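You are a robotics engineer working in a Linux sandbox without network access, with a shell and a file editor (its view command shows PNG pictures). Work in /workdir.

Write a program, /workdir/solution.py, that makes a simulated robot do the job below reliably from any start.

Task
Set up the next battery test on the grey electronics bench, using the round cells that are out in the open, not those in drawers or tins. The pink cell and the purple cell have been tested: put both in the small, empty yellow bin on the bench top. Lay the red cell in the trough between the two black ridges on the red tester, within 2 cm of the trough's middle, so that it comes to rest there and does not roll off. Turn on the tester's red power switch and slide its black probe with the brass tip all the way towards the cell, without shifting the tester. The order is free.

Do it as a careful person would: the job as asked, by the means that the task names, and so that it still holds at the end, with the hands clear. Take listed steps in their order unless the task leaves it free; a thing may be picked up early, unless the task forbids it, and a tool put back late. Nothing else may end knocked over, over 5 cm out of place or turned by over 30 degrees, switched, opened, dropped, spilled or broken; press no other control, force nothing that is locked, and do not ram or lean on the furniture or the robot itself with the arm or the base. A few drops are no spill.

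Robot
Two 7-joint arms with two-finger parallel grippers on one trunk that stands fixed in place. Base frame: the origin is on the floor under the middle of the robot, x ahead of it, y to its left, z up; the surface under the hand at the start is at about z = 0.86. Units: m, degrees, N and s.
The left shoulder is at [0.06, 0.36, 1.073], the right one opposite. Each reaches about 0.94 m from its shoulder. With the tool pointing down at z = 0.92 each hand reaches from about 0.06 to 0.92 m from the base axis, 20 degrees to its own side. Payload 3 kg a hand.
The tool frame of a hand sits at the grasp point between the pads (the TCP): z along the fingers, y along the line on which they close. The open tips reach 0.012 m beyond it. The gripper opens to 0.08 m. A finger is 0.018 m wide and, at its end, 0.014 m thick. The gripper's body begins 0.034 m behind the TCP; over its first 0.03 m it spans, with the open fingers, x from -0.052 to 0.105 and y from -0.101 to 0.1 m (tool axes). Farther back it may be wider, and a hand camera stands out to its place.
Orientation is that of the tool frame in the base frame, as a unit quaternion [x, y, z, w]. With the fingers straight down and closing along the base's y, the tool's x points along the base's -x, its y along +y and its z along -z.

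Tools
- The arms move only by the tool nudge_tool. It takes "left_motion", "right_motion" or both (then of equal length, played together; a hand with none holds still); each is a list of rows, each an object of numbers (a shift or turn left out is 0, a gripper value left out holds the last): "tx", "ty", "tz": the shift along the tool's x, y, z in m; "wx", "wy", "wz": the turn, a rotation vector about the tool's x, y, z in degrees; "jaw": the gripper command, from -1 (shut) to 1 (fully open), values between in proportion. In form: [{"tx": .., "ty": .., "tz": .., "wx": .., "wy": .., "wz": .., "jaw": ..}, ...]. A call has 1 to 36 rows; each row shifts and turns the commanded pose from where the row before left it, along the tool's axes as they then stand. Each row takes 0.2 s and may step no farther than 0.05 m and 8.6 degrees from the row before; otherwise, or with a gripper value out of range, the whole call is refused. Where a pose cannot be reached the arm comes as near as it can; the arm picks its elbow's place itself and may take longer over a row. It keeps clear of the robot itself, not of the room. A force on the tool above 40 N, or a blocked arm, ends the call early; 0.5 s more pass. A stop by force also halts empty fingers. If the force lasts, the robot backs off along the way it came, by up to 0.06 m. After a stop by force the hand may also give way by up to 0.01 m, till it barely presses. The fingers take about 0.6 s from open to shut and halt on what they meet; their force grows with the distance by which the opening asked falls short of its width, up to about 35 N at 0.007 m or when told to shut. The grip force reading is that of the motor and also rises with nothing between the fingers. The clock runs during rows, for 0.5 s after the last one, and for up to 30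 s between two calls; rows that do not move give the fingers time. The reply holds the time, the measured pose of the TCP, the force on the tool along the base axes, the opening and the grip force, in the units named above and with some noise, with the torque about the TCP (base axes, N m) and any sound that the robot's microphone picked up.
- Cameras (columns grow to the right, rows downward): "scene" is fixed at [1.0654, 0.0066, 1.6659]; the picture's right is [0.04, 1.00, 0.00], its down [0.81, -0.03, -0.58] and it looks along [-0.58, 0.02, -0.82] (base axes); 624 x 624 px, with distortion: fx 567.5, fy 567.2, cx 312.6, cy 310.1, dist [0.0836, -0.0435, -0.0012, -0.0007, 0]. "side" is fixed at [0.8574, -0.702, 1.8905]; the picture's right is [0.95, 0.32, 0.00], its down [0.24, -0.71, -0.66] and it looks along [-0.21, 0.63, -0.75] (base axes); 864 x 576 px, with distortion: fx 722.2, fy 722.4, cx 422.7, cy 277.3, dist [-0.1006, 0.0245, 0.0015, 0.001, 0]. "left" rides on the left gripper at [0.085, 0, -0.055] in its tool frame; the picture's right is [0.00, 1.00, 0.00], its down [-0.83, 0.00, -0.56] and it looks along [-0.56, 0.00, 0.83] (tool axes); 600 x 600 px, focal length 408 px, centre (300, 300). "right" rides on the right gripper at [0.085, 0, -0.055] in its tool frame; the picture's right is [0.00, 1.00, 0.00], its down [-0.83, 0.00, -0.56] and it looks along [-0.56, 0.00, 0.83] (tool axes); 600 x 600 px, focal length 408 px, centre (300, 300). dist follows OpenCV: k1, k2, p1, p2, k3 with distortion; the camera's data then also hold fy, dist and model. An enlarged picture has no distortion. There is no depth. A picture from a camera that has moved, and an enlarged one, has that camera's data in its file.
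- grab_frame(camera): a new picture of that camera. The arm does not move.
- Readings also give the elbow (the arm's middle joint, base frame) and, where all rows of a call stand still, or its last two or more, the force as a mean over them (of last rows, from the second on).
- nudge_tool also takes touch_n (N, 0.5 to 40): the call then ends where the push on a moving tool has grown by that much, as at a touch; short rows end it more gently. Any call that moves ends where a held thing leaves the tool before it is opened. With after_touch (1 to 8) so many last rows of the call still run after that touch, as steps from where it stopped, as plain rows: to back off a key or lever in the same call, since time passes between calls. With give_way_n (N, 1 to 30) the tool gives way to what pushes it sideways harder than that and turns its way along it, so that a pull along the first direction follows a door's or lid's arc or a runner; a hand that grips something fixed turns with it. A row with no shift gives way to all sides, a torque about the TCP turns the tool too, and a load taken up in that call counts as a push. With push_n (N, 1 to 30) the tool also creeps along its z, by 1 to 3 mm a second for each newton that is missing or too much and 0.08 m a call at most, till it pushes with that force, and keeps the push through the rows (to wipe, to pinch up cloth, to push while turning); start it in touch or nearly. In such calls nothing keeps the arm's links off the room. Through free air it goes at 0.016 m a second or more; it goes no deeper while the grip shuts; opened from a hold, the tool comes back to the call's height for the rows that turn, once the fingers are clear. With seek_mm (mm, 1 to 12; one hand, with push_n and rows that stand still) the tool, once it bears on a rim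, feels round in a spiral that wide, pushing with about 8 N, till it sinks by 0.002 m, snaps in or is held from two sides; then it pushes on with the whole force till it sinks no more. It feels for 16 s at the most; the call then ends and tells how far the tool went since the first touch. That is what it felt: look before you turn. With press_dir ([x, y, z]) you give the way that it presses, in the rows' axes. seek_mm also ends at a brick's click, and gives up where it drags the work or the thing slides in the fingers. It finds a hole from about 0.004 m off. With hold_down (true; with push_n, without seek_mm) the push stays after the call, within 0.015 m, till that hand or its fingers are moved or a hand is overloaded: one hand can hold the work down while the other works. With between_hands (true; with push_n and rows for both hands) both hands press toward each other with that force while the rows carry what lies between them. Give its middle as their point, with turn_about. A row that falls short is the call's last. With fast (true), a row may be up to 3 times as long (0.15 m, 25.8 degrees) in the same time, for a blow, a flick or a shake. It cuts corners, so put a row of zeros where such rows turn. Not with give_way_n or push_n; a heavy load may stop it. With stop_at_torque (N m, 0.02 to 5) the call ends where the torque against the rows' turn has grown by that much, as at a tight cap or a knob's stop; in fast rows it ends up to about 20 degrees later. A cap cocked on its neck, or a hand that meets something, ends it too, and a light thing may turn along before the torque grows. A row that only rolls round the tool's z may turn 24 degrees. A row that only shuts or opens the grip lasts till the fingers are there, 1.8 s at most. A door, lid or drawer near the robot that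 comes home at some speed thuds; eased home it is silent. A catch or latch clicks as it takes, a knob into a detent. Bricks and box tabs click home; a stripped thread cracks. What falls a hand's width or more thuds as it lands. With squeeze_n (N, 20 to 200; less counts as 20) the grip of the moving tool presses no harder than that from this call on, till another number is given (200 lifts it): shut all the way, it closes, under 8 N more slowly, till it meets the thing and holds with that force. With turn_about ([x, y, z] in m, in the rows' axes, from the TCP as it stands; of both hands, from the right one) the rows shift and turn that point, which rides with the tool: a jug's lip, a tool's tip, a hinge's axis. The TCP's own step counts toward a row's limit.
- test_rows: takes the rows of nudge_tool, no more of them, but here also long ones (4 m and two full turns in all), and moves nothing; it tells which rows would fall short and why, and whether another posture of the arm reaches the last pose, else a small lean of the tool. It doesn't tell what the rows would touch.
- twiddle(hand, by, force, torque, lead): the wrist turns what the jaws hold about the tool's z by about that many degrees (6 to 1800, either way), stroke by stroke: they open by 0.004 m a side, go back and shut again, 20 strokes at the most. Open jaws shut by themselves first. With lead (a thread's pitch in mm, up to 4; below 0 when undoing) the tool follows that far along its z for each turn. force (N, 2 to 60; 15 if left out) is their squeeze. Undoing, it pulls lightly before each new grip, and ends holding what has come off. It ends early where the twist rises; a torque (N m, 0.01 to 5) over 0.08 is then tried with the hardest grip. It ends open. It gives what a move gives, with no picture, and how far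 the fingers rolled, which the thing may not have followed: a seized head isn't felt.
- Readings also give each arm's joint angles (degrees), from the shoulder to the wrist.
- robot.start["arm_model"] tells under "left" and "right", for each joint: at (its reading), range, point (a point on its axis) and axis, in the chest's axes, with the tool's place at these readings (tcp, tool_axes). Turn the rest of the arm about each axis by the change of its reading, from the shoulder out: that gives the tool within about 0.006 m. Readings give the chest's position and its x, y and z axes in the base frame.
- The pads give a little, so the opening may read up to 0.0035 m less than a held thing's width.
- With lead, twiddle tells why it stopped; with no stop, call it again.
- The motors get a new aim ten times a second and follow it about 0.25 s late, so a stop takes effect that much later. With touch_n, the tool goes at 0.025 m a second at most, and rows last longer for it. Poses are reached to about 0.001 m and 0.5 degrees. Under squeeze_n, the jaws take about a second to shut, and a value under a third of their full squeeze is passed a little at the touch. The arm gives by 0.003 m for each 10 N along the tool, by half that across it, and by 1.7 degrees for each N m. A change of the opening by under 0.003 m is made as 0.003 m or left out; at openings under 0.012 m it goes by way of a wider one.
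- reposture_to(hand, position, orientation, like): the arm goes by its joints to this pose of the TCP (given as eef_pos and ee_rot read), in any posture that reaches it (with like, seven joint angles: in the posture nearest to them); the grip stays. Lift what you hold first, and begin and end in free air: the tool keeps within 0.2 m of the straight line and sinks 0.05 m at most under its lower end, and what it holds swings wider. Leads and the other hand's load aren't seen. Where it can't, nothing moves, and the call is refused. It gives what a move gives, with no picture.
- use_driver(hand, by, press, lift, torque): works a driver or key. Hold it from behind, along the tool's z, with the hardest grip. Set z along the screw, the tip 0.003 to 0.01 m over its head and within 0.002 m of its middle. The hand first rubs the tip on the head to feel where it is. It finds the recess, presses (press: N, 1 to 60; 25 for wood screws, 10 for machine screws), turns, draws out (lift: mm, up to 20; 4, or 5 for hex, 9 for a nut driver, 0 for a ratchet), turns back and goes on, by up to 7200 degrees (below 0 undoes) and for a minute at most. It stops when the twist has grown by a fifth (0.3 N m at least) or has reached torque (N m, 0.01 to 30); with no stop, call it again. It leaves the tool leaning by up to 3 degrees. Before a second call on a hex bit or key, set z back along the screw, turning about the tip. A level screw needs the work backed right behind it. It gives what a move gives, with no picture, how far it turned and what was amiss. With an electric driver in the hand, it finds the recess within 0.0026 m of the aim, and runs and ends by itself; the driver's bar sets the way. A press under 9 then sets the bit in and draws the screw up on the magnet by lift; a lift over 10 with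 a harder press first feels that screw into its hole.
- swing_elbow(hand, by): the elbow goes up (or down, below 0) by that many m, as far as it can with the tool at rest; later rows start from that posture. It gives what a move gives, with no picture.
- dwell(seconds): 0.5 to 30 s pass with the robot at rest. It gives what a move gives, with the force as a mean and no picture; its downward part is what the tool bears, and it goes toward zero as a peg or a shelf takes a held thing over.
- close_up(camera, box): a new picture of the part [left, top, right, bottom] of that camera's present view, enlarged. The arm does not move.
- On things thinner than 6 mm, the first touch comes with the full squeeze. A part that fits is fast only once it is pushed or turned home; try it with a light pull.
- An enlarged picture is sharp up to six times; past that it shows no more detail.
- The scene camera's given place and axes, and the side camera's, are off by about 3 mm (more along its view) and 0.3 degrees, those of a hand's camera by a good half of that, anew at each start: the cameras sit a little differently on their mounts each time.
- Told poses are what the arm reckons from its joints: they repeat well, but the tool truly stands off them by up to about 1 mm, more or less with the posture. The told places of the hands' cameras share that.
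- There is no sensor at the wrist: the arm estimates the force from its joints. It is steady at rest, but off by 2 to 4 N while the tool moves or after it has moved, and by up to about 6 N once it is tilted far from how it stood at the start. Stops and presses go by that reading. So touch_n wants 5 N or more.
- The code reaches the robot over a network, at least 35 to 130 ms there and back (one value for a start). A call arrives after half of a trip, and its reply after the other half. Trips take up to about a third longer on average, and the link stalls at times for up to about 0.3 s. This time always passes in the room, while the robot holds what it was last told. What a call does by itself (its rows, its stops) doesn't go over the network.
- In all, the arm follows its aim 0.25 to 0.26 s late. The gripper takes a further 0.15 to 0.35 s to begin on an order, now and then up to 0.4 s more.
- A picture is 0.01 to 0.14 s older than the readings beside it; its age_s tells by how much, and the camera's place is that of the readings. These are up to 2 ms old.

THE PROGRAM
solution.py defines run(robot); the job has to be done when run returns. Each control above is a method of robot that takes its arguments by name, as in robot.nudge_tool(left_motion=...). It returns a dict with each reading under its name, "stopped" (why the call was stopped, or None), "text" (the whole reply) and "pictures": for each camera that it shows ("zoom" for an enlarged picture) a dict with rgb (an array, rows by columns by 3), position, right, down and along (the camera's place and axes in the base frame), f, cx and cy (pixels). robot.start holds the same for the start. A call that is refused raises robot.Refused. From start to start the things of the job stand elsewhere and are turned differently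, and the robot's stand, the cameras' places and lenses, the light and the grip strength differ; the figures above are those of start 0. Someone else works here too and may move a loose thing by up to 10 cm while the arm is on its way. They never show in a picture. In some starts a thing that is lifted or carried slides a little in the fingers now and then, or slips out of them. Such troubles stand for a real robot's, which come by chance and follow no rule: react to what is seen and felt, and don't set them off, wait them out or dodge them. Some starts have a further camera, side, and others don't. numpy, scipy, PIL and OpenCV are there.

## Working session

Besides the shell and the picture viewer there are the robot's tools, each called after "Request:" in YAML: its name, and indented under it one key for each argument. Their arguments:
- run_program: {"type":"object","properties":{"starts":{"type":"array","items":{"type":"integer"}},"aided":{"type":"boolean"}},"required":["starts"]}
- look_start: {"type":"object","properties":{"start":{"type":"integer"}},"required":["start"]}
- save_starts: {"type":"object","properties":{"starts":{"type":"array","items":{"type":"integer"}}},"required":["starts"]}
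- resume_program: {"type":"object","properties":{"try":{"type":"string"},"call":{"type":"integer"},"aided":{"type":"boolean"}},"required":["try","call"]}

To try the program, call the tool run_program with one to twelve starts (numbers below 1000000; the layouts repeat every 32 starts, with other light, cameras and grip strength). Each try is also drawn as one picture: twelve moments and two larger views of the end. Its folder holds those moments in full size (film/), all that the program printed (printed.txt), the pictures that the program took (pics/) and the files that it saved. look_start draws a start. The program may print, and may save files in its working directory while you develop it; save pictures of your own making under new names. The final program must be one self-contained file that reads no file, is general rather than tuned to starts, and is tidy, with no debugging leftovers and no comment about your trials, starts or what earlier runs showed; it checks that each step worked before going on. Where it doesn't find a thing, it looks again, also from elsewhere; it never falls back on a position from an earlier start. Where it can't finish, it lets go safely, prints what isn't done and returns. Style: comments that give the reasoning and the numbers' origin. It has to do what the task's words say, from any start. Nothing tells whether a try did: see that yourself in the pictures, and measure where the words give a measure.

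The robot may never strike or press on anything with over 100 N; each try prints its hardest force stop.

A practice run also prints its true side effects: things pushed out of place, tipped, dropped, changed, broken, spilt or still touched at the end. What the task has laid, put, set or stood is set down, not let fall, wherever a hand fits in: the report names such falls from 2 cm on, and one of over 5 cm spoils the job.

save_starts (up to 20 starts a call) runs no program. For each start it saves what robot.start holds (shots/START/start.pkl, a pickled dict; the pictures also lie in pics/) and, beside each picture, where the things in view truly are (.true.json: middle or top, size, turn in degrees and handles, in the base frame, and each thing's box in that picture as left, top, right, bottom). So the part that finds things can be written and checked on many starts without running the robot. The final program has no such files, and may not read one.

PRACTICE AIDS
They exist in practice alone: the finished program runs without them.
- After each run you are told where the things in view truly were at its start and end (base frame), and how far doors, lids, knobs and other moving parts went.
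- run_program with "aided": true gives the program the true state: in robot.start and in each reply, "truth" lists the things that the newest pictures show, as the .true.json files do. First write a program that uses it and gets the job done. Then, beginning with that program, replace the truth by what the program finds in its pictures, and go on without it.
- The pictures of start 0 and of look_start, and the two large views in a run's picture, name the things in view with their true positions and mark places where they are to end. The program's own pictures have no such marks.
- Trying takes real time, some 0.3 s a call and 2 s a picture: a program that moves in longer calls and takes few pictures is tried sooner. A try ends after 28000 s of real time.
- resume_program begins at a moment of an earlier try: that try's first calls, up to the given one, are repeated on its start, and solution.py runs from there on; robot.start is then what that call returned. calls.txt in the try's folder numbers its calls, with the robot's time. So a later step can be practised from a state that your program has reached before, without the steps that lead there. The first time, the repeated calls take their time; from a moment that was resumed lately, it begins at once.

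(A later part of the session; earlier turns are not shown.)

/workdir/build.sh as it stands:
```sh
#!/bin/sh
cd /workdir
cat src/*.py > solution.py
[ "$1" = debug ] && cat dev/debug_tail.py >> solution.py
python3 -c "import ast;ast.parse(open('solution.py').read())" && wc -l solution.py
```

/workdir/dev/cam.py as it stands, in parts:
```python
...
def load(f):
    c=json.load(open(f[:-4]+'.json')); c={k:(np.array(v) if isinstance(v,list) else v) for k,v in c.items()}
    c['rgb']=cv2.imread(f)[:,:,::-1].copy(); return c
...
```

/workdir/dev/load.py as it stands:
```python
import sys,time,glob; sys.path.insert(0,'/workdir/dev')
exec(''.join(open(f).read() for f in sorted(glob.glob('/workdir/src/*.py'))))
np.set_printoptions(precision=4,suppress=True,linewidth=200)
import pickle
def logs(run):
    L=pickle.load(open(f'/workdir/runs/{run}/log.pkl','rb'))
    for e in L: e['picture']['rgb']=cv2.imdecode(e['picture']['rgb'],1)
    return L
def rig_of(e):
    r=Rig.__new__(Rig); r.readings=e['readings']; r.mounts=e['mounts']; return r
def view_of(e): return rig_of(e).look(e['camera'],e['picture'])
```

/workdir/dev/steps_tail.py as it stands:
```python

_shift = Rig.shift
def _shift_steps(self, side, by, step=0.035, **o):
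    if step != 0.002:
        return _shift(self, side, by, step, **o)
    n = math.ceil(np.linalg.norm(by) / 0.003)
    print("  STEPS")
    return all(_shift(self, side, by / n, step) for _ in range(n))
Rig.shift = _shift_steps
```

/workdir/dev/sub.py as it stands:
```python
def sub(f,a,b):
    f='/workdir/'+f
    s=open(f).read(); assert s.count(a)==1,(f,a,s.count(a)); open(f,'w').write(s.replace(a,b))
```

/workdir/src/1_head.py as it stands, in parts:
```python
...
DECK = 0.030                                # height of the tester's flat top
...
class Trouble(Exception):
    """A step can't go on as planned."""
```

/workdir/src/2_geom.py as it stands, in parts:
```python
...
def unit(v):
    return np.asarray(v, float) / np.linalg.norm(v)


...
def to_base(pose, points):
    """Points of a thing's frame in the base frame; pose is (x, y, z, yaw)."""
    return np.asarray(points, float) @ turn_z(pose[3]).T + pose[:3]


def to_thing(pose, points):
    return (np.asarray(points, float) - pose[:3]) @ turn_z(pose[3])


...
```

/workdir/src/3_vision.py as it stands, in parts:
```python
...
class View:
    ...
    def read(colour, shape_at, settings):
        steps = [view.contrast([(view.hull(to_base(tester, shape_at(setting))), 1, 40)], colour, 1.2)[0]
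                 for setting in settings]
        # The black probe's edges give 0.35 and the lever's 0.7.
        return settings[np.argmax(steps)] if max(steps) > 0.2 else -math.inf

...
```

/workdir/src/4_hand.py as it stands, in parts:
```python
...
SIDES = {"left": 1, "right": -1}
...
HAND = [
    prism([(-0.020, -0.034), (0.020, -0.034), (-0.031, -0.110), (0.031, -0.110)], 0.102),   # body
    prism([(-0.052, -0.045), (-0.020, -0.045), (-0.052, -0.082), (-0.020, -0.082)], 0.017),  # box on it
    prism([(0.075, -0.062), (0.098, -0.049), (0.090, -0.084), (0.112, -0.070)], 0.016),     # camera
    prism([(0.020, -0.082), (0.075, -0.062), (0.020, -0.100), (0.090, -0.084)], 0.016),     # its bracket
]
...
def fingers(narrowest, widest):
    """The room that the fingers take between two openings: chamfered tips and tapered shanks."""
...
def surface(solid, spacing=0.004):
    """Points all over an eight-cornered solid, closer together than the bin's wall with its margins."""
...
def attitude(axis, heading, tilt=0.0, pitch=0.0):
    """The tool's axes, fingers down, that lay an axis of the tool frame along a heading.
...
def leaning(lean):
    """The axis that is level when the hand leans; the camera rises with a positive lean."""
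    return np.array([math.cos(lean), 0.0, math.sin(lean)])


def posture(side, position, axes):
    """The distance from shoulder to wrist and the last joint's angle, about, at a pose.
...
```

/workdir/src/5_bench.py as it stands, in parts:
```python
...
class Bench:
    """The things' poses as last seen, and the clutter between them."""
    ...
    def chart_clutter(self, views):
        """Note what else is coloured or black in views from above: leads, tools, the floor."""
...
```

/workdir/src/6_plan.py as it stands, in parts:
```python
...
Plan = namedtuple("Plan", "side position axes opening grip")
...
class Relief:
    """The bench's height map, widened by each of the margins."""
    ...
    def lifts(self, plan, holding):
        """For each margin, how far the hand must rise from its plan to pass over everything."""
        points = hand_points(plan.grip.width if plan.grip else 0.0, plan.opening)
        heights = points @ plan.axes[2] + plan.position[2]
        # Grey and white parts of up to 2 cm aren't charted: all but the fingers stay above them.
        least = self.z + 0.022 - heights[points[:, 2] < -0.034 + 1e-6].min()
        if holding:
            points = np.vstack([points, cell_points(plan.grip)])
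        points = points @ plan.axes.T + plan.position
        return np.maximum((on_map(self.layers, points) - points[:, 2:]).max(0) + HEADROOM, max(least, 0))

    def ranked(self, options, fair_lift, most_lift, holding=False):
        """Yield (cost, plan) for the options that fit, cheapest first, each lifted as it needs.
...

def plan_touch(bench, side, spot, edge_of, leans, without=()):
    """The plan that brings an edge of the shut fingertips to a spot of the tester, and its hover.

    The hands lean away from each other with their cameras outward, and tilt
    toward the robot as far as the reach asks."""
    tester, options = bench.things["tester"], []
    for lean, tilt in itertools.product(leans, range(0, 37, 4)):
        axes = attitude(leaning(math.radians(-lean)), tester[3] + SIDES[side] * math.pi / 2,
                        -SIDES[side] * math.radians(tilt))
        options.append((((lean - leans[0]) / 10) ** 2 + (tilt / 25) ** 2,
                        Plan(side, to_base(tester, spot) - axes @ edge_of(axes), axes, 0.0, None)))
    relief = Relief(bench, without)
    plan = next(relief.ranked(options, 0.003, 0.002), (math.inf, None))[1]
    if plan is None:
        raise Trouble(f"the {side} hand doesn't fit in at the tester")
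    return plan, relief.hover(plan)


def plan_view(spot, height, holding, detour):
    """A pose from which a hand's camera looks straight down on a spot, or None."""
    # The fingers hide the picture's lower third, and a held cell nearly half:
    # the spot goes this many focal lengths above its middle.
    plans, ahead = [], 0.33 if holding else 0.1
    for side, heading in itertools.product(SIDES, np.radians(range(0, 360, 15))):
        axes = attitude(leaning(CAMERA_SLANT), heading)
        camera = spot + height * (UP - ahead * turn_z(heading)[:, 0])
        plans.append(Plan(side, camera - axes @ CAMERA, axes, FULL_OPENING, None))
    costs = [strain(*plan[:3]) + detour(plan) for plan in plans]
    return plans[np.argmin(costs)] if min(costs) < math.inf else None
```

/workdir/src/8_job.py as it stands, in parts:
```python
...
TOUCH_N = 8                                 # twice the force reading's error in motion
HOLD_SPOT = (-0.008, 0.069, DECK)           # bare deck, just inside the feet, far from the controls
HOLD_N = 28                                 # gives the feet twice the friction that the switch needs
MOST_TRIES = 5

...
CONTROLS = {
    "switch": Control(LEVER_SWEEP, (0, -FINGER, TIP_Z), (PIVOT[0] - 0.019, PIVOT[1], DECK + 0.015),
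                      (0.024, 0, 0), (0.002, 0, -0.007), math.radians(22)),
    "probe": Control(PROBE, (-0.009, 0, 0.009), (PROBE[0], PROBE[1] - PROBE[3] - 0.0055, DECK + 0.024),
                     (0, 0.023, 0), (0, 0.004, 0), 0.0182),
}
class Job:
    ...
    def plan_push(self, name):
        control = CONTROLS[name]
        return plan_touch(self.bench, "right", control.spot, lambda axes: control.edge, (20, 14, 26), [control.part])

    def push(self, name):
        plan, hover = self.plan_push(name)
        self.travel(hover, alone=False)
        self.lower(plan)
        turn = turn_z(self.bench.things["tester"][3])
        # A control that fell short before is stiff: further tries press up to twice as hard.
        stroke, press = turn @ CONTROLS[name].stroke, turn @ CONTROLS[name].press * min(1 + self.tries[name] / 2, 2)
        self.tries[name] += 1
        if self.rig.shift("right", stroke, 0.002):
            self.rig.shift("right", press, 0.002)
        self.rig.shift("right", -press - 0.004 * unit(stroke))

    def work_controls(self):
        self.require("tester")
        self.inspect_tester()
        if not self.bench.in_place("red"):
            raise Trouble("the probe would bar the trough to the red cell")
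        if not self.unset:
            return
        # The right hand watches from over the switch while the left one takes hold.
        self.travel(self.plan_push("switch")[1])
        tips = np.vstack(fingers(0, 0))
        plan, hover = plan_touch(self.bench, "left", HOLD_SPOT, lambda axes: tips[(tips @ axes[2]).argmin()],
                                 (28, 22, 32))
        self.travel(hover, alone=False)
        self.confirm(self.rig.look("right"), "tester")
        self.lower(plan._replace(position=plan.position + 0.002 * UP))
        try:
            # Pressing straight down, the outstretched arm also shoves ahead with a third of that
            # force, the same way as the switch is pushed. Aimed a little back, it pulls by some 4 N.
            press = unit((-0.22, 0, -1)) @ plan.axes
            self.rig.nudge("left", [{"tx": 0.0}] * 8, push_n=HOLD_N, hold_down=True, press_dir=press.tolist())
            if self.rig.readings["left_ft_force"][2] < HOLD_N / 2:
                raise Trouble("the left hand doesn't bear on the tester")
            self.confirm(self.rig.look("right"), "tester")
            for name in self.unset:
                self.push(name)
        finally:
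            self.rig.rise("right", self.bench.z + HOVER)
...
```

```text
truly, at the start (base frame, m): lithium cell middle [0.695, 0.048, 0.869], turned 116.0 degrees; bin top [0.54, -0.1, 0.864], turned 180.0 degrees; lithium cell middle [0.572, 0.141, 0.869], turned 9.0 degrees; lithium cell middle [0.572, 0.047, 0.869], turned -90.0 degrees; tester trough top [0.835, -0.027, 0.89], turned -90.0 degrees; cell tester power switch middle [0.773, -0.085, 0.903], turned to -0.0 degrees (shut 0.0, open 50.0); cell tester probe middle [0.835, -0.092, 0.908], slid to 0.0 (shut 0.0, open 0.02); panel jack middle [0.61, 0.3, 0.87], turned -90.0 degrees; lithium cell middle [0.52, 0.4, 0.869], turned 180.0 degrees; panel lead middle [0.693, 0.166, 0.863]; parts bin middle [0.54, -0.1, 0.89], turned 180.0 degrees; bench power supply power switch middle [0.787, 0.395, 0.917], turned to -0.0 degrees (shut 0.0, open 50.0); breadboard middle [0.532, -0.235, 0.864], turned -83.0 degrees; screwdriver middle [0.632, -0.289, 0.871], turned -103.0 degrees; lithium cell middle [0.52, 0.48, 0.869], turned 180.0 degrees; memory chip middle [0.514, -0.334, 0.864], turned -102.0 degrees
truly, at the end (base frame, m): lithium cell middle [0.539, -0.073, 0.873], turned -177.0 degrees; bin top [0.54, -0.1, 0.864], turned -180.0 degrees; lithium cell middle [0.542, -0.128, 0.873], turned 0.0 degrees; lithium cell middle [0.837, -0.021, 0.899], turned -90.0 degrees; tester trough top [0.835, -0.027, 0.89], turned -90.0 degrees; cell tester power switch middle [0.783, -0.085, 0.903], turned to 49.8 degrees (shut 0.0, open 50.0); cell tester probe middle [0.835, -0.073, 0.908], slid to 0.019 (shut 0.0, open 0.02); lithium cell middle [0.52, 0.4, 0.869], turned 180.0 degrees; memory chip middle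 [0.513, -0.417, 0.864], turned -80.0 degrees; lithium cell middle [0.52, 0.48, 0.869], turned 180.0 degrees; potentiometer middle [0.513, -0.479, 0.871], turned -78.0 degrees; memory chip middle [0.514, -0.334, 0.864], turned -102.0 degrees; capacitor middle [0.511, -0.54, 0.875], turned -80.0 degrees; servo middle [0.602, -0.424, 0.874], turned -86.0 degrees; control knob middle [0.611, -0.482, 0.868], turned -77.0 degrees; panel jack middle [0.61, 0.3, 0.87], turned -90.0 degrees
truly, parts that move: cell tester power switch turns from 0 (shut) to 50 (open) degrees: -0 at the start, -0 to 49.8 on the way, 49.8 at the end; cell tester probe slides from 0 (shut) to 20 (open) mm: 0 at the start, 0 to 19.1 on the way, 19 at the end; bench power supply power switch turns from 0 (shut) to 50 (open) degrees: -0 at the start, -0 to -0 on the way, -0 at the end; pack charger start button slides from 0 (shut) to 3 (open) mm: -0 at the start, -0 to -0 on the way, -0 at the end; pack charger power switch turns from 0 (shut) to 50 (open) degrees: -0 at the start, -0 to -0 on the way, -0 at the end; pack charger current dial turns from 0 (shut) to 180 (open) degrees: 0 at the start, 0 to 0 on the way, 0 at the end
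                                                                                                                                                                                                                                                                                                                                                                                                                                                                                                                                                                                                                                                                                                                                                                                                                                                                                                                                                                                                                                                                                                                                                                                                                                                                                                                                                                                                                                                                                                                                                                                                                                                                                                                                                                                                                                                                                                                                                                                                                                                                                                                                                                                                                                                                                                                                                                                                                                                                                                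                                                                                 calls 104 real 315

start 1000: the program ran to its end; ended at 197 s after 101 calls; force stops 0; side effects: none; picture: runs/010_start1000/film.png
truly, at the start (base frame, m): lithium cell middle [0.69, 0.204, 0.869], turned 166.0 degrees; bin top [0.54, 0.0, 0.864], turned 180.0 degrees; lithium cell middle [0.56, 0.25, 0.869], turned 180.0 degrees; lithium cell middle [0.54, 0.131, 0.869], turned -90.0 degrees; tester trough top [0.835, 0.073, 0.89], turned -90.0 degrees; cell tester power switch middle [0.773, 0.015, 0.903], turned to -0.0 degrees (shut 0.0, open 50.0); cell tester probe middle [0.835, 0.008, 0.908], slid to 0.0 (shut 0.0, open 0.02); servo middle [0.602, -0.324, 0.874], turned -86.0 degrees; pack charger power switch middle [0.815, -0.245, 0.914], turned to -0.0 degrees (shut 0.0, open 50.0); screwdriver middle [0.632, -0.189, 0.871], turned -103.0 degrees; pack charger start button middle [0.82, -0.178, 0.904], slid to -0.0 (shut 0.0, open 0.003); control knob middle [0.611, -0.382, 0.868], turned -77.0 degrees; memory chip middle [0.514, -0.234, 0.864], turned -102.0 degrees; memory chip middle [0.513, -0.317, 0.864], turned -80.0 degrees; breadboard middle [0.532, -0.135, 0.864], turned -83.0 degrees; potentiometer middle [0.513, -0.379, 0.871], turned -78.0 degrees
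truly, at the end (base frame, m): lithium cell middle [0.538, 0.028, 0.873], turned -179.0 degrees; bin top [0.54, 0.0, 0.864], turned 180.0 degrees; lithium cell middle [0.539, -0.029, 0.873], turned 178.0 degrees; lithium cell middle [0.837, 0.079, 0.899], turned -90.0 degrees; tester trough top [0.835, 0.073, 0.89], turned -90.0 degrees; cell tester power switch middle [0.783, 0.015, 0.903], turned to 50.0 degrees (shut 0.0, open 50.0); cell tester probe middle [0.835, 0.027, 0.908], slid to 0.019 (shut 0.0, open 0.02); capacitor middle [0.511, -0.44, 0.875], turned -80.0 degrees; potentiometer middle [0.513, -0.379, 0.871], turned -78.0 degrees; lithium cell middle [0.52, 0.5, 0.869], turned 180.0 degrees; memory chip middle [0.513, -0.317, 0.864], turned -80.0 degrees; block battery middle [0.52, -0.55, 0.868], turned 180.0 degrees; panel jack middle [0.61, 0.4, 0.87], turned -90.0 degrees; control knob middle [0.611, -0.382, 0.868], turned -77.0 degrees; servo middle [0.602, -0.324, 0.874], turned -86.0 degrees; lithium cell middle [0.52, 0.58, 0.869], turned 180.0 degrees
truly, parts that move: cell tester power switch turns from 0 (shut) to 50 (open) degrees: -0 at the start, -0 to 50 on the way, 50 at the end; cell tester probe slides from 0 (shut) to 20 (open) mm: 0 at the start, 0 to 19.2 on the way, 19 at the end; pack charger power switch turns from 0 (shut) to 50 (open) degrees: -0 at the start, -0 to -0 on the way, -0 at the end; pack charger start button slides from 0 (shut) to 3 (open) mm: -0 at the start, -0 to -0 on the way, -0 at the end; pack charger current dial turns from 0 (shut) to 180 (open) degrees: 0 at the start, 0 to 0 on the way, 0 at the end; bench power supply power switch turns from 0 (shut) to 50 (open) degrees: -0 at the start, -0 to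 -0 on the way, -0 at the end
                                                                                                                                                                                                                                                                                                                                                                                                                                                                                                                                                                                                                                                                                                                                                                                                                                                                                                                                                                                                                                                                                                                                                                                                                                                                                                                                                                                                                                                                                                                                                                                                                                                                                                                                                                                                                                                                                                                                                                                                                                                                                                                                                                                                                                                                                                                                                                                                                                                                  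                                                                                                               calls 101 real 330
```

```bash
cd /workdir && cat > dev/steps.py <<'EOF'
import sys,re,glob
import numpy as np
for run in sys.argv[1:]:
    print('==',run); L=open(f'/workdir/runs/{run}/printed.txt').read().split('\n'); i=0
    def parse(l):
        m=re.search(r'at \[(.*?)\] e \[(.*?)\] \S+ F\[(.*?)\]',l)
        return m and (np.array(m[1].split(),float)*1000,np.array(m[2].split(),float),np.array(m[3].split(','),float))
    cur=None
    for i,l in enumerate(L):
        if 'CONTROLS' in l or 'RAISE' in l: print('  ',l.strip(), L[i-1].strip()[-26:] if False else '')
        if 'push_n' in l: print('   hold',parse(l)[2])
        if 'LOWER right' in l and 'None' in l:
            p0,e0,f0=parse(L[i+1]); s=''; j=i+2
            while 'STEPS' in L[j] or ' 3r ' in L[j]:
                if 'STEPS' in L[j]: s+='| '
                else:
                    p,e,f=parse(L[j]); k=0 if abs((p-p0)[0])>abs((p-p0)[1]) else 1
                    s+=f"{(p+e-p0)[k]:.0f},{(p+e-p0)[2]:.0f}:{-(f-f0)[k]:.0f},{(f-f0)[2]:.0f} "
                j+=1
            print('    ',s)
EOF
python3 dev/steps.py 010_start{9,41,13,14,15,16,19,1000}
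```

```text
== 010_start9
   CONTROLS -25 deg -0.25 mm 
   hold [ 5.1 -2.6 28. ]
     | 2,0:0,-0 5,0:-0,-1 7,0:4,1 9,1:9,1 12,2:9,4 16,4:8,5 18,4:9,5 21,4:10,5 | 22,4:10,8 24,4:8,12 25,3:8,14 
     | 4,-0:2,-1 7,-0:2,-2 10,0:1,-2 13,-0:1,-1 16,-1:-1,-1 18,-1:2,-1 21,0:2,-1 22,0:4,-1 | 
   CONTROLS 20 deg 19.00 mm 
   CONTROLS 21 deg 19.00 mm 
   hold [ 4.  -2.9 28.1]
     | 2,-1:0,-1 6,-1:0,0 8,-1:-1,-0 11,-1:-1,-1 14,-1:-0,-1 17,-1:0,0 20,-1:0,0 22,-1:5,1 | 22,-1:7,4 23,-2:11,9 23,-2:13,12 24,-2:13,15 
   CONTROLS 22 deg 19.00 mm 
== 010_start41
   RAISE the bin isn't where it was 
   CONTROLS -24 deg -0.25 mm 
   hold [ 4.9 -1.1 27.6]
     | 3,0:-0,-1 6,1:-0,-1 7,1:6,2 10,3:7,3 13,4:6,4 16,4:6,6 19,4:8,8 23,4:8,6 | 24,4:7,8 24,4:6,10 25,3:8,13 
     | 3,0:1,-0 6,0:2,-1 9,0:1,-0 12,1:3,1 15,0:2,2 18,0:3,2 19,1:5,2 22,0:6,2 | 22,0:9,2 22,0:12,1 
   CONTROLS 24 deg 18.50 mm 
== 010_start13
   CONTROLS -23 deg 0.00 mm 
   hold [ 6.5 -1.2 26.8]
     | 2,0:-1,-1 5,-0:-1,-1 7,0:2,-0 9,0:10,2 12,2:9,3 15,3:9,4 18,4:10,5 21,4:10,5 | 22,4:9,10 23,3:10,13 25,3:8,14 
     | 4,-0:-0,-0 7,-1:0,-1 10,-0:0,-0 13,0:-0,-1 15,-0:1,-0 19,-0:-0,-0 19,-0:4,-0 23,-0:3,-0 | 23,1:6,-1 23,1:8,-1 
   CONTROLS 19 deg 18.75 mm 
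   CONTROLS 19 deg 18.75 mm 
   hold [ 5.7 -0.6 28.1]
     | 4,-1:2,-1 7,-1:2,0 10,-1:2,0 12,-1:2,-0 16,-1:3,-2 19,-1:2,-1 21,-0:4,2 22,-1:10,3 | 23,-1:13,7 24,-1:14,10 24,-1:16,13 26,-2:16,16 
   CONTROLS 25 deg 19.00 mm 
== 010_start14
   CONTROLS -24 deg 0.50 mm 
   hold [ 5.4 -2.3 27.9]
     | 4,-0:-0,0 6,-0:-1,0 8,0:5,2 11,2:6,6 14,2:4,5 18,3:6,6 20,3:8,8 23,2:7,7 | 24,2:6,8 25,2:7,13 25,1:8,16 
     | 4,-1:1,0 6,0:2,0 9,-0:2,0 12,-0:2,1 15,-0:2,0 17,-0:2,0 19,-1:4,0 22,-0:3,-0 | 
   CONTROLS 25 deg 19.25 mm 
== 010_start15
   CONTROLS -25 deg 0.25 mm 
   hold [ 3.6  1.1 28.5]
     | 3,0:2,-1 6,0:2,-1 7,1:8,1 10,2:10,2 13,3:10,4 17,4:11,6 19,4:11,4 22,4:12,5 | 23,4:12,8 24,3:10,10 25,3:11,13 
     | 4,1:2,-1 7,-0:3,-1 10,0:3,-2 13,0:3,-1 16,0:3,-0 18,0:4,0 21,0:6,-2 22,0:7,-1 | 22,0:10,-1 22,1:13,-2 
   CONTROLS 25 deg 18.00 mm 
   CONTROLS 24 deg 18.00 mm 
   hold [ 2.7  0.2 28.4]
     | 3,0:1,-1 5,1:1,-1 9,1:1,-1 12,1:2,-1 15,1:2,-0 17,0:2,-0 20,1:2,-1 21,0:4,-1 | 21,0:7,-1 22,1:11,-1 
   CONTROLS 24 deg 18.00 mm 
   CONTROLS 23 deg 17.50 mm 
   hold [ 3.  -2.  28.5]
     | 3,1:0,-1 6,0:1,-1 9,0:2,-1 12,0:2,-0 15,0:2,-1 18,0:2,-1 20,1:4,-1 20,0:8,-2 | 21,0:11,-2 22,1:16,-2 24,1:17,-2 
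   CONTROLS 25 deg 18.00 mm 
   CONTROLS 24 deg 18.00 mm 
   hold [ 2.8  0.1 28.1]
     | 3,0:1,-3 6,0:1,-3 9,0:0,-3 12,1:1,-2 15,0:1,-1 18,0:1,-2 21,0:1,-2 21,0:5,-2 | 21,-1:10,-2 21,0:12,-2 22,0:16,-3 
   CONTROLS 24 deg 18.00 mm 
   CONTROLS 24 deg 18.00 mm 
   hold [ 4.2 -0.1 27.6]
     | 4,0:1,-1 7,0:1,-2 10,1:1,-2 13,0:1,-2 16,1:2,-3 18,0:2,-2 21,0:4,-3 21,1:7,-2 | 21,0:11,-2 21,0:15,-2 23,1:17,-3 
   CONTROLS 24 deg 18.00 mm 
== 010_start16
   CONTROLS -24 deg 0.25 mm 
   hold [ 3.9 -1.1 28.4]
     | 3,0:-0,1 6,-0:-0,-0 8,1:4,0 11,2:6,2 14,3:5,6 17,4:5,6 20,4:7,7 23,3:5,6 | 24,3:6,8 25,3:7,10 25,3:8,14 
     | 4,0:-0,-1 6,0:1,-0 9,1:1,-0 12,0:-0,-1 16,1:-0,-1 19,1:-0,-2 20,1:1,-1 23,1:2,-1 | 
   CONTROLS 24 deg 19.00 mm 
== 010_start19
   CONTROLS -24 deg 0.25 mm 
   hold [ 2.4 -0.4 27.7]
     | 4,1:-0,-1 7,1:1,2 8,1:6,3 10,2:12,5 13,4:11,6 17,5:10,8 20,5:10,7 23,5:10,9 | 24,4:8,12 25,4:8,13 26,4:7,16 
     | 3,0:0,-1 6,1:-0,-1 9,1:0,-1 12,1:-0,-0 15,1:-1,-1 18,1:0,-0 19,1:3,-1 22,1:2,-1 | 
   CONTROLS 24 deg 19.00 mm 
== 010_start1000
   CONTROLS -24 deg -0.25 mm 
   hold [ 2.5  0.7 27.8]
     | 3,0:-0,-1 6,0:-1,-2 7,0:6,1 10,2:7,4 14,3:7,6 17,4:9,7 20,4:9,6 22,4:8,5 | 24,4:8,8 24,3:9,11 24,3:11,14 
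     | 4,0:2,0 8,0:3,-1 10,0:3,0 13,1:2,1 16,1:2,1 18,1:3,1 21,1:3,2 22,0:8,1 | 22,0:10,1 22,1:14,1 
   CONTROLS 24 deg 19.25 mm 
```

```bash
cd /workdir && python3 - <<'EOF'
exec(open('/workdir/dev/sub.py').read())
s=open('src/6_plan.py').read()
a=s.index('def plan_touch('); b=s.index('def plan_view(')
s=s[:a]+'''def plan_touch(bench, side, leans, touches, without=()):
    """The plan that brings an edge of the fingertips to a spot of the tester, and its hover.

    Each of the touches is (cost, spot, opening, edge in the tool frame or None for the lowest).
    The hands lean away from each other with their cameras outward, and tilt
    toward the robot as far as the reach asks."""
    tester, options = bench.things["tester"], []
    for lean, tilt, (cost, spot, opening, edge) in itertools.product(leans, range(0, 37, 4), touches):
        axes = attitude(leaning(math.radians(-lean)), tester[3] + SIDES[side] * math.pi / 2,
                        -SIDES[side] * math.radians(tilt))
        if edge is None:
            edge = min(np.vstack(fingers(opening, opening)), key=lambda corner: corner @ axes[2])
        options.append((cost + ((lean - leans[0]) / 10) ** 2 + (tilt / 25) ** 2,
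                        Plan(side, to_base(tester, spot) - axes @ edge, axes, opening, None)))
    relief = Relief(bench, without)
    plan = next(relief.ranked(options, 0.003, 0.002), (math.inf, None))[1]
    if plan is None:
        raise Trouble(f"the {side} hand doesn't fit in at the tester")
    return plan, relief.hover(plan)


def plan_hold(bench):
    """The left hand's way to press on the bare deck between the display and the trough.

    Held at its far end, the tester turns under 11 N at the switch, which a stiff
    one takes; held nearer its middle, it stands half as much again. There the
    hand needs to be open, with its upper finger beyond the cell."""
    touches = [(cost + opening / 0.05, (-0.008, y, DECK), opening, None)
               for cost, y in ((0, 0.025), (2, 0.04), (6, 0.069)) for opening in (0, 0.03, 0.04, 0.05, 0.06)]
    return plan_touch(bench, "left", (28, 22, 32), touches)


'''+s[b:]
open('src/6_plan.py','w').write(s)
sub('src/6_plan.py','plan.grip.width if plan.grip else 0.0','plan.grip.width if plan.grip else plan.opening')
sub('src/8_job.py','''        tips = np.vstack(fingers(0, 0))
        plan, hover = plan_touch(self.bench, "left", HOLD_SPOT, lambda axes: tips[(tips @ axes[2]).argmin()],
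                                 (28, 22, 32))
''','''        plan, hover = plan_hold(self.bench)
''')
sub('src/8_job.py','''plan_touch(self.bench, "right", control.spot, lambda axes: control.edge, (20, 14, 26), [control.part])''','''plan_touch(self.bench, "right", (20, 14, 26), [(0, control.spot, 0, control.edge)], [control.part])''')
sub('src/8_job.py','''HOLD_SPOT = (-0.008, 0.069, DECK)           # bare deck, just inside the feet, far from the controls
HOLD_N = 28                                 # gives the feet twice the friction that the switch needs
''','''HOLD_N = 30                                 # the most that push_n gives; the switch takes up to 12 N
''')
sub('src/8_job.py','(0.024, 0, 0), (0.002, 0, -0.007), math.radians(22))','(0.024, 0, 0.003), (0.004, 0, -0.009), math.radians(21))')
sub('src/8_job.py','(0, 0.023, 0), (0, 0.004, 0), 0.0182)','(0, 0.023, 0), (0, 0.003, 0), 0.0175)')
sub('src/8_job.py','''further tries press up to twice as hard.
        stroke, press = turn @ CONTROLS[name].stroke, turn @ CONTROLS[name].press * min(1 + self.tries[name] / 2, 2)''','''further tries press half as hard again.
        stroke, press = turn @ CONTROLS[name].stroke, turn @ CONTROLS[name].press * (1.5 if self.tries[name] else 1)''')
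sub('src/8_job.py','unit((-0.22, 0, -1))','unit((-0.25, -0.1, -1))')
EOF
cat > dev/t_hold.py <<'EOF'
exec(open('/workdir/dev/load.py').read())
from scipy.spatial import cKDTree
for run in sys.argv[1:]:
    L=logs(run); e=[e for e in L if 'inspect' in e['why']][0]
    b=Bench(things=e['things']); 
    vs=[view_of(x) for x in L if 'survey' in x['why'] and x['camera'] in SIDES and not x['held']]
    b.chart_clutter(vs[-2:])
    t0=time.time(); plan,hover=plan_hold(b); dt=time.time()-t0
    t=b.things['tester']; tips=np.vstack(fingers(plan.opening,plan.opening))@plan.axes.T+plan.position
    low=to_thing(t,tips[tips[:,2].argmin()])
    z=plan.axes[:,2]
    full=lambda pl: np.vstack([surface(p) for p in HAND+fingers(pl.opening,pl.opening)])@pl.axes.T+pl.position
    T=cKDTree(full(plan)); ds=[]
    for n,c in CONTROLS.items():
        p,h=plan_touch(b,"right",(20,14,26),[(0,c.spot,0,c.edge)],[c.part])
        for q in (p,h,p._replace(position=p.position+c.stroke+c.press)): ds.append(T.query(full(q))[0].min())
    print(run,t[:2].round(2),'low',(low*1000).round(0),'op',plan.opening,'z',z.round(2),'reach %.3f'%posture(*plan[:3])[0],'gap',(np.array(ds)*1000).round(),'%.1fs'%dt)
EOF
python3 dev/t_hold.py 007_start{0,1,17} 008_start{12,3,5,18} 009_start{2,4,6,7,8,9,10,11} 010_start{13,14,15,16,19}
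```

```text
Traceback (most recent call last):
  File "/workdir/dev/t_hold.py", line 4, in <module>
    L=logs(run); e=[e for e in L if 'inspect' in e['why']][0]
                   ~~~~~~~~~~~~~~~~~~~~~~~~~~~~~~~~~~~~~~~^^^
IndexError: list index out of range
```

```bash
cd /workdir && sed -i "s/e=\[e for e in L if 'inspect' in e\['why'\]\]\[0\]/e=L[-1]/" dev/t_hold.py && python3 dev/t_hold.py 007_start{0,1,17} 008_start{12,3,5,18} 009_start{2,4,6,7,8,9,10,11} 010_start{13,14,15,16,19}
```

```text
007_start0 [ 0.81 -0.03] low [-8. 25. 31.] op 0.03 z [ 0.41 -0.47 -0.78] reach 0.656 gap [32. 51. 26. 53. 64. 27.] 0.1s
007_start1 [ 0.86 -0.08] low [-8. 40. 32.] op 0.03 z [ 0.47 -0.47 -0.75] reach 0.707 gap [44. 63. 41. 68. 74. 43.] 0.1s
007_start17 [ 0.81 -0.03] low [-8. 25. 31.] op 0.03 z [ 0.41 -0.47 -0.78] reach 0.656 gap [32. 51. 26. 53. 64. 27.] 0.1s
008_start12 [ 0.81 -0.03] low [-8. 25. 31.] op 0.03 z [ 0.41 -0.47 -0.78] reach 0.656 gap [32. 51. 26. 53. 64. 27.] 0.1s
008_start3 [ 0.81 -0.03] low [-8. 25. 31.] op 0.03 z [ 0.42 -0.47 -0.78] reach 0.654 gap [32. 51. 26. 53. 64. 27.] 0.1s
008_start5 [ 0.81 -0.03] low [-8. 25. 31.] op 0.04 z [ 0.4  -0.53 -0.75] reach 0.658 gap [37. 57. 32. 59. 67. 33.] 0.1s
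008_start18 [ 0.86 -0.03] low [-8. 25. 32.] op 0.03 z [ 0.47 -0.47 -0.75] reach 0.694 gap [32. 50. 26. 54. 60. 28.] 0.1s
009_start2 [ 0.81 -0.03] low [-8. 25. 31.] op 0.03 z [ 0.41 -0.47 -0.78] reach 0.656 gap [32. 51. 26. 53. 64. 27.] 0.1s
009_start4 [ 0.81 -0.03] low [-8. 25. 31.] op 0.03 z [ 0.36 -0.47 -0.81] reach 0.665 gap [34. 51. 26. 53. 65. 27.] 0.1s
009_start6 [ 0.81 -0.03] low [-8. 25. 31.] op 0.03 z [ 0.41 -0.47 -0.78] reach 0.656 gap [32. 51. 26. 53. 64. 27.] 0.1s
009_start7 [ 0.81 -0.03] low [-8. 25. 31.] op 0.03 z [ 0.36 -0.47 -0.81] reach 0.664 gap [34. 51. 26. 53. 65. 27.] 0.1s
009_start8 [0.81 0.07] low [-8. 25. 31.] op 0.03 z [ 0.41 -0.47 -0.78] reach 0.623 gap [32. 51. 26. 53. 62. 27.] 0.1s
009_start9 [0.81 0.02] low [-8. 25. 31.] op 0.03 z [ 0.44 -0.45 -0.78] reach 0.637 gap [32. 51. 27. 53. 62. 28.] 0.1s
009_start10 [ 0.81 -0.03] low [-8. 25. 31.] op 0.03 z [ 0.42 -0.47 -0.78] reach 0.656 gap [32. 51. 26. 53. 64. 27.] 0.1s
009_start11 [ 0.81 -0.03] low [-8. 25. 31.] op 0.03 z [ 0.42 -0.47 -0.78] reach 0.656 gap [32. 51. 26. 53. 64. 27.] 0.1s
010_start13 [ 0.81 -0.03] low [-8. 25. 31.] op 0.03 z [ 0.36 -0.47 -0.81] reach 0.664 gap [34. 51. 26. 53. 65. 27.] 0.1s
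010_start14 [ 0.81 -0.03] low [-8. 25. 31.] op 0.03 z [ 0.36 -0.47 -0.81] reach 0.663 gap [34. 51. 26. 53. 65. 27.] 0.1s
010_start15 [0.81 0.02] low [-8. 25. 31.] op 0.03 z [ 0.44 -0.44 -0.78] reach 0.637 gap [32. 51. 28. 53. 62. 28.] 0.1s
010_start16 [ 0.81 -0.03] low [-8. 25. 31.] op 0.03 z [ 0.41 -0.47 -0.78] reach 0.657 gap [32. 51. 26. 53. 64. 27.] 0.1s
010_start19 [ 0.81 -0.03] low [-8. 25. 31.] op 0.03 z [ 0.41 -0.47 -0.78] reach 0.654 gap [32. 51. 26. 53. 64. 27.] 0.1s
```

```bash
cd /workdir && grep -B3 -A12 RAISE runs/010_start41/printed.txt | cut -c1-170; grep -h "confirm bin" runs/010*/printed.txt | cut -c1-70; ./build.sh debug; cat dev/steps_tail.py >> solution.py
```

```text
  #13 picture left look/approach/place/move_cell real 47s
     in hand [0.3 0.  5.1] lean -0.6 true [0.8 0.2 5.2] was [ 0. -0.  5.] 0.0 
     confirm bin q0.62 s0.56 d [-0.7 -0.7] err [ 0.6 -0.2] -0.4d
  RAISE the bin isn't where it was
move cell pink: the bin isn't where it was
  #14 t32 l 8r  at [ 0.5578 -0.0491  1.1668] e [-0.8  0.3  0.8] 0.2d F[-1.2, -0.1, -1.5] op 0.0174 j7 -76.2 
  #15 picture left look/look_down/survey/attempt real 56s
     in hand [0.4 0.  5.4] lean -0.5 true [1.4 0.1 5.3] was [0.3 0.  5.1] -0.6 
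     tester [0.8117 0.0192 0.86  ] -0 q0.87 s0.95 
     purple [0.5823 0.1706 0.869 ] 12 q0.90 s1.00 err [2.3 0.6 0. ] -0.2d
     red [0.5611 0.1022 0.869 ] 90 q0.91 s1.00 err [1.1 2.2 0. ] -0.0d
  #16 t36 l 6r  at [ 0.4252 -0.1475  1.1668] e [-0.5  0.   0.2] 0.2d F[0.0, -0.5, -0.3] op 0.0174 j7 -63.6 
  #17 picture left look/look_down/survey/attempt real 65s
     in hand [0.4 0.  5.2] lean -0.4 true [ 0.6 -0.2  5.2] was [0.4 0.  5.4] -0.5 
     bin [ 0.5469 -0.0256  0.86  ] 260 q0.90 s1.00 err [0.9 0.4] -0.4d
  #18 t40 l 9r  at [ 0.5193 -0.0209  0.9533] e [-0.4  0.6  0.8] 0.3d F[0.3, -0.4, -1.2] op 0.0174 j7 -55.1 
     confirm bin q0.89 s0.55 d [ 0.5 -0.1] err [0.5 0.1] 0.0d
     confirm bin q0.87 s0.54 d [-0.   0.1] err [ 1.  -0.1] -0.8d
     confirm bin q0.87 s0.56 d [-0.   0.1] err [-0.6 -1.5] -0.6d
     confirm bin q0.86 s0.58 d [-0.6 -0.2] err [ 0.1 -1.3] -0.5d
     confirm bin q0.63 s0.56 d [0.4 0.2] err [-0.6 -0.7] -0.1d
     confirm bin q0.74 s0.57 d [1.  0.4] err [-0.8 -1.2] -0.1d
     confirm bin q0.89 s0.56 d [1.5 0.7] err [ 0.1 -2. ] 0.7d
     confirm bin q0.82 s0.55 d [-1.5  0.2] err [ 1.6 -1.7] 0.9d
     confirm bin q0.85 s0.57 d [-1.   0.7] err [ 0.9 -1.3] -0.2d
     confirm bin q0.74 s0.56 d [-0.6 -0.4] err [ 0.5 -0.7] -0.2d
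     confirm bin q0.88 s0.55 d [0.6 0.3] err [-0.8 -0.2] -0.1d
     confirm bin q0.74 s0.55 d [-0.3  0.7] err [-0.7 -0.2] -0.1d
     confirm bin q0.62 s0.56 d [-0.7 -0.7] err [ 0.6 -0.2] -0.4d
     confirm bin q0.67 s0.56 d [-0.7 -1.1] err [0.9 0.4] -0.4d
     confirm bin q0.77 s0.56 d [-0.7 -0.3] err [ 0.9 -0.3] -0.3d
     confirm bin q0.64 s0.56 d [ 0.4 -0.4] err [-1.3 -0.6] -0.1d
     confirm bin q0.77 s0.57 d [ 1.5 -0.6] err [-1.8 -0.3] -0.0d
1370 solution.py
```

Request:
run_program:
  starts: [9,13,1,18]
  aided: true

```text
start 9: the program ran to its end; ended at 186 s after 100 calls; force stops 0; side effects: none; picture: runs/011_start9/film.png
truly, at the start (base frame, m): lithium cell middle [0.695, 0.098, 0.869], turned 116.0 degrees; bin top [0.546, -0.026, 0.864], turned -100.0 degrees; lithium cell middle [0.58, 0.17, 0.869], turned -168.0 degrees; lithium cell middle [0.56, 0.1, 0.869], turned -90.0 degrees; tester trough top [0.835, 0.023, 0.89], turned -90.0 degrees; cell tester power switch middle [0.773, -0.035, 0.903], turned to -0.0 degrees (shut 0.0, open 50.0); cell tester probe middle [0.835, -0.042, 0.908], slid to 0.0 (shut 0.0, open 0.02); panel jack middle [0.61, 0.35, 0.87], turned -90.0 degrees; lithium cell middle [0.52, 0.45, 0.869], turned 180.0 degrees; panel lead middle [0.693, 0.216, 0.863]; memory chip middle [0.514, -0.284, 0.864], turned -102.0 degrees; breadboard middle [0.532, -0.185, 0.864], turned -83.0 degrees; bench power supply power switch middle [0.787, 0.445, 0.917], turned to -0.0 degrees (shut 0.0, open 50.0); screwdriver middle [0.632, -0.239, 0.871], turned -103.0 degrees; lithium cell middle [0.52, 0.53, 0.869], turned 180.0 degrees; memory chip middle [0.513, -0.367, 0.864], turned -80.0 degrees
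truly, at the end (base frame, m): lithium cell middle [0.514, -0.021, 0.873], turned 80.0 degrees; bin top [0.546, -0.026, 0.864], turned -100.0 degrees; lithium cell middle [0.573, -0.03, 0.873], turned -100.0 degrees; lithium cell middle [0.838, 0.029, 0.899], turned -90.0 degrees; tester trough top [0.835, 0.023, 0.89], turned -90.0 degrees; cell tester power switch middle [0.783, -0.035, 0.903], turned to 50.0 degrees (shut 0.0, open 50.0); cell tester probe middle [0.835, -0.023, 0.908], slid to 0.019 (shut 0.0, open 0.02); potentiometer middle [0.513, -0.429, 0.871], turned -78.0 degrees; capacitor middle [0.511, -0.49, 0.875], turned -80.0 degrees; lithium cell middle [0.52, 0.45, 0.869], turned 180.0 degrees; memory chip middle [0.513, -0.367, 0.864], turned -80.0 degrees; lithium cell middle [0.52, 0.53, 0.869], turned 180.0 degrees; servo middle [0.602, -0.374, 0.874], turned -86.0 degrees; memory chip middle [0.514, -0.284, 0.864], turned -102.0 degrees; control knob middle [0.611, -0.432, 0.868], turned -77.0 degrees; panel jack middle [0.61, 0.35, 0.87], turned -90.0 degrees
truly, parts that move: cell tester power switch turns from 0 (shut) to 50 (open) degrees: -0 at the start, -0 to 50 on the way, 50 at the end; cell tester probe slides from 0 (shut) to 20 (open) mm: 0 at the start, 0 to 19.2 on the way, 19 at the end; bench power supply power switch turns from 0 (shut) to 50 (open) degrees: -0 at the start, -0 to -0 on the way, -0 at the end; pack charger start button slides from 0 (shut) to 3 (open) mm: -0 at the start, -0 to -0 on the way, -0 at the end; pack charger power switch turns from 0 (shut) to 50 (open) degrees: -0 at the start, -0 to -0 on the way, -0 at the end; pack charger current dial turns from 0 (shut) to 180 (open) degrees: 0 at the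 start, 0 to 0 on the way, 0 at the end
                                                                                                                                                                                                                                                                                                                                                                                                                                                                                                                                                                                                                                                                                                                                                                                                                                                                                                                                                                                                                                                                                                                                                                                                                                                                                                                                                                                                                                                                                                                                                                                                                                                                                                                                                                                                                                                                                                                                                                                                                                                                                                                                                                                                                                                                                                                                                                                                                                                        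                                                                                                                         calls 100 real 298

start 13: the program ran to its end; ended at 189 s after 104 calls; force stops 0; side effects: none; picture: runs/011_start13/film.png
truly, at the start (base frame, m): lithium cell middle [0.658, 0.157, 0.869], turned 159.0 degrees; bin top [0.613, -0.086, 0.864], turned 120.0 degrees; lithium cell middle [0.549, 0.14, 0.869], turned -54.0 degrees; lithium cell middle [0.56, 0.05, 0.869], turned -90.0 degrees; tester trough top [0.835, -0.027, 0.89], turned -90.0 degrees; cell tester power switch middle [0.773, -0.085, 0.903], turned to -0.0 degrees (shut 0.0, open 50.0); cell tester probe middle [0.835, -0.092, 0.908], slid to 0.0 (shut 0.0, open 0.02); breadboard middle [0.532, -0.235, 0.864], turned -83.0 degrees; parts bin middle [0.613, -0.086, 0.89], turned 120.0 degrees; panel jack middle [0.61, 0.3, 0.87], turned -90.0 degrees; screwdriver middle [0.632, -0.289, 0.871], turned -103.0 degrees; memory chip middle [0.514, -0.334, 0.864], turned -102.0 degrees; lithium cell middle [0.52, 0.4, 0.869], turned 180.0 degrees; panel lead middle [0.693, 0.166, 0.863]; memory chip middle [0.513, -0.417, 0.864], turned -80.0 degrees; servo middle [0.602, -0.424, 0.874], turned -86.0 degrees
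truly, at the end (base frame, m): lithium cell middle [0.643, -0.07, 0.873], turned 120.0 degrees; bin top [0.613, -0.086, 0.864], turned 120.0 degrees; lithium cell middle [0.591, -0.101, 0.873], turned -60.0 degrees; lithium cell middle [0.836, -0.021, 0.899], turned -90.0 degrees; tester trough top [0.835, -0.027, 0.89], turned -90.0 degrees; cell tester power switch middle [0.783, -0.085, 0.903], turned to 50.0 degrees (shut 0.0, open 50.0); cell tester probe middle [0.835, -0.073, 0.908], slid to 0.0189 (shut 0.0, open 0.02); lithium cell middle [0.52, 0.4, 0.869], turned 180.0 degrees; memory chip middle [0.513, -0.417, 0.864], turned -80.0 degrees; lithium cell middle [0.52, 0.48, 0.869], turned 180.0 degrees; potentiometer middle [0.513, -0.479, 0.871], turned -78.0 degrees; memory chip middle [0.514, -0.334, 0.864], turned -102.0 degrees; capacitor middle [0.511, -0.54, 0.875], turned -80.0 degrees; servo middle [0.602, -0.424, 0.874], turned -86.0 degrees; control knob middle [0.611, -0.482, 0.868], turned -77.0 degrees; panel jack middle [0.61, 0.3, 0.87], turned -90.0 degrees
truly, parts that move: cell tester power switch turns from 0 (shut) to 50 (open) degrees: -0 at the start, -0 to 50 on the way, 50 at the end; cell tester probe slides from 0 (shut) to 20 (open) mm: 0 at the start, 0 to 19.1 on the way, 18.9 at the end; pack charger start button slides from 0 (shut) to 3 (open) mm: -0 at the start, -0 to -0 on the way, -0 at the end; pack charger power switch turns from 0 (shut) to 50 (open) degrees: -0 at the start, -0 to -0 on the way, -0 at the end; pack charger current dial turns from 0 (shut) to 180 (open) degrees: 0 at the start, 0 to 0 on the way, 0 at the end
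                                                                                                                                                                                                                                                                                                                                                                                                                                                                                                                                                                                                                                                                                                                                                                                                                                                                                                                                                                                                                                                                                                                                                                                                                                                                                                                                                                                                                                                                                                                                                                                                                                                                                                                                                                                                                                                                                                                                                                                                                                                                                                                                                                                                                                                                                                                                                                                                                                                                                                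                                                                                 calls 104 real 292

start 1: the program ran to its end; ended at 195 s after 107 calls; force stops 0; side effects: none; picture: runs/011_start1/film.png
truly, at the start (base frame, m): lithium cell middle [0.724, 0.046, 0.869], turned 28.0 degrees; bin top [0.59, -0.15, 0.864], turned -180.0 degrees; lithium cell middle [0.61, 0.1, 0.869], turned -180.0 degrees; lithium cell middle [0.62, -0.018, 0.869], turned -90.0 degrees; tester trough top [0.885, -0.077, 0.89], turned -90.0 degrees; cell tester power switch middle [0.823, -0.135, 0.903], turned to -0.0 degrees (shut 0.0, open 50.0); cell tester probe middle [0.885, -0.141, 0.908], slid to 0.0 (shut 0.0, open 0.02); panel jack middle [0.66, 0.25, 0.87], turned -90.0 degrees; breadboard middle [0.582, -0.285, 0.864], turned -83.0 degrees; lithium cell middle [0.57, 0.35, 0.869], turned -180.0 degrees; parts bin middle [0.59, -0.15, 0.89], turned -180.0 degrees; screwdriver middle [0.682, -0.339, 0.871], turned -103.0 degrees; memory chip middle [0.564, -0.383, 0.864], turned -102.0 degrees; panel lead middle [0.743, 0.116, 0.863]; memory chip middle [0.564, -0.467, 0.864], turned -80.0 degrees; servo middle [0.653, -0.474, 0.874], turned -86.0 degrees
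truly, at the end (base frame, m): lithium cell middle [0.589, -0.122, 0.873], turned 1.0 degrees; bin top [0.59, -0.15, 0.864], turned -180.0 degrees; lithium cell middle [0.588, -0.178, 0.873], turned 180.0 degrees; lithium cell middle [0.887, -0.07, 0.899], turned -90.0 degrees; tester trough top [0.885, -0.077, 0.89], turned -90.0 degrees; cell tester power switch middle [0.833, -0.135, 0.903], turned to 50.0 degrees (shut 0.0, open 50.0); cell tester probe middle [0.885, -0.122, 0.908], slid to 0.019 (shut 0.0, open 0.02); lithium cell middle [0.57, 0.43, 0.869], turned -180.0 degrees; memory chip middle [0.564, -0.383, 0.864], turned -102.0 degrees; memory chip middle [0.564, -0.467, 0.864], turned -80.0 degrees; lithium cell middle [0.57, 0.35, 0.869], turned -180.0 degrees; potentiometer middle [0.563, -0.529, 0.871], turned -78.0 degrees; capacitor middle [0.562, -0.59, 0.875], turned -80.0 degrees; breadboard middle [0.582, -0.285, 0.864], turned -83.0 degrees; servo middle [0.653, -0.474, 0.874], turned -86.0 degrees; control knob middle [0.661, -0.532, 0.868], turned -77.0 degrees
truly, parts that move: cell tester power switch turns from 0 (shut) to 50 (open) degrees: -0 at the start, -0 to 50 on the way, 50 at the end; cell tester probe slides from 0 (shut) to 20 (open) mm: 0 at the start, 0 to 19.1 on the way, 19 at the end; pack charger start button slides from 0 (shut) to 3 (open) mm: -0 at the start, -0 to -0 on the way, -0 at the end; pack charger power switch turns from 0 (shut) to 50 (open) degrees: -0 at the start, -0 to -0 on the way, -0 at the end; pack charger current dial turns from 0 (shut) to 180 (open) degrees: 0 at the start, 0 to 0 on the way, 0 at the end
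                                                                                                                                                                                                                                                                                                                                                                                                                                                                                                                                                                                                                                                                                                                                                                                                                                                                                                                                                                                                                                                                                                                                                                                                                                                                                                                                                                                                                                                                                                                                                                                                                                                                                                                                                                                                                                                                                                                                                                                                                                                                                                                                                                                                                                                                                                                                                                                                                                                                                                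                                                                                 calls 107 real 318

start 18: the program ran to its end; ended at 184 s after 99 calls; force stops 0; side effects: none; picture: runs/011_start18/film.png
truly, at the start (base frame, m): lithium cell middle [0.745, 0.048, 0.869], turned 116.0 degrees; bin top [0.622, -0.089, 0.864], turned -116.0 degrees; lithium cell middle [0.593, 0.145, 0.869], turned 134.0 degrees; lithium cell middle [0.61, 0.05, 0.869], turned -90.0 degrees; tester trough top [0.885, -0.027, 0.89], turned -90.0 degrees; cell tester power switch middle [0.823, -0.085, 0.903], turned to -0.0 degrees (shut 0.0, open 50.0); cell tester probe middle [0.885, -0.092, 0.908], slid to 0.0 (shut 0.0, open 0.02); memory chip middle [0.564, -0.334, 0.864], turned -102.0 degrees; servo middle [0.652, -0.424, 0.874], turned -86.0 degrees; screwdriver middle [0.682, -0.289, 0.871], turned -103.0 degrees; breadboard middle [0.582, -0.235, 0.864], turned -83.0 degrees; memory chip middle [0.563, -0.417, 0.864], turned -80.0 degrees; control knob middle [0.661, -0.482, 0.868], turned -77.0 degrees; potentiometer middle [0.563, -0.479, 0.871], turned -78.0 degrees; pack charger power switch middle [0.865, -0.345, 0.914], turned to -0.0 degrees (shut 0.0, open 50.0); capacitor middle [0.561, -0.54, 0.875], turned -80.0 degrees
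truly, at the end (base frame, m): lithium cell middle [0.597, -0.075, 0.873], turned 64.0 degrees; bin top [0.622, -0.089, 0.864], turned -116.0 degrees; lithium cell middle [0.645, -0.099, 0.873], turned 65.0 degrees; lithium cell middle [0.887, -0.021, 0.899], turned -90.0 degrees; tester trough top [0.885, -0.027, 0.89], turned -90.0 degrees; cell tester power switch middle [0.833, -0.085, 0.903], turned to 50.0 degrees (shut 0.0, open 50.0); cell tester probe middle [0.885, -0.073, 0.908], slid to 0.019 (shut 0.0, open 0.02); lithium cell middle [0.57, 0.4, 0.869], turned 180.0 degrees; memory chip middle [0.563, -0.417, 0.864], turned -80.0 degrees; potentiometer middle [0.563, -0.479, 0.871], turned -78.0 degrees; lithium cell middle [0.57, 0.48, 0.869], turned 180.0 degrees; memory chip middle [0.564, -0.334, 0.864], turned -102.0 degrees; capacitor middle [0.561, -0.54, 0.875], turned -80.0 degrees; servo middle [0.652, -0.424, 0.874], turned -86.0 degrees; control knob middle [0.661, -0.482, 0.868], turned -77.0 degrees; breadboard middle [0.582, -0.235, 0.864], turned -83.0 degrees
truly, parts that move: cell tester power switch turns from 0 (shut) to 50 (open) degrees: -0 at the start, -0 to 50 on the way, 50 at the end; cell tester probe slides from 0 (shut) to 20 (open) mm: 0 at the start, 0 to 19.1 on the way, 19 at the end; pack charger power switch turns from 0 (shut) to 50 (open) degrees: -0 at the start, -0 to -0 on the way, -0 at the end; pack charger start button slides from 0 (shut) to 3 (open) mm: -0 at the start, -0 to -0 on the way, -0 at the end; pack charger current dial turns from 0 (shut) to 180 (open) degrees: 0 at the start, 0 to 0 on the way, 0 at the end
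                                                                                                                                                                                                                                                                                                                                                                                                                                                                                                                                                                                                                                                                                                                                                                                                                                                                                                                                                                                                                                                                                                                                                                                                                                                                                                                                                                                                                                                                                                                                                                                                                                                                                                                                                                                                                                                                                                                                                                                                                                                                                                                                                                                                                                                                                                                                                                                                                                                                                                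                                                                                  calls 99 real 290
```

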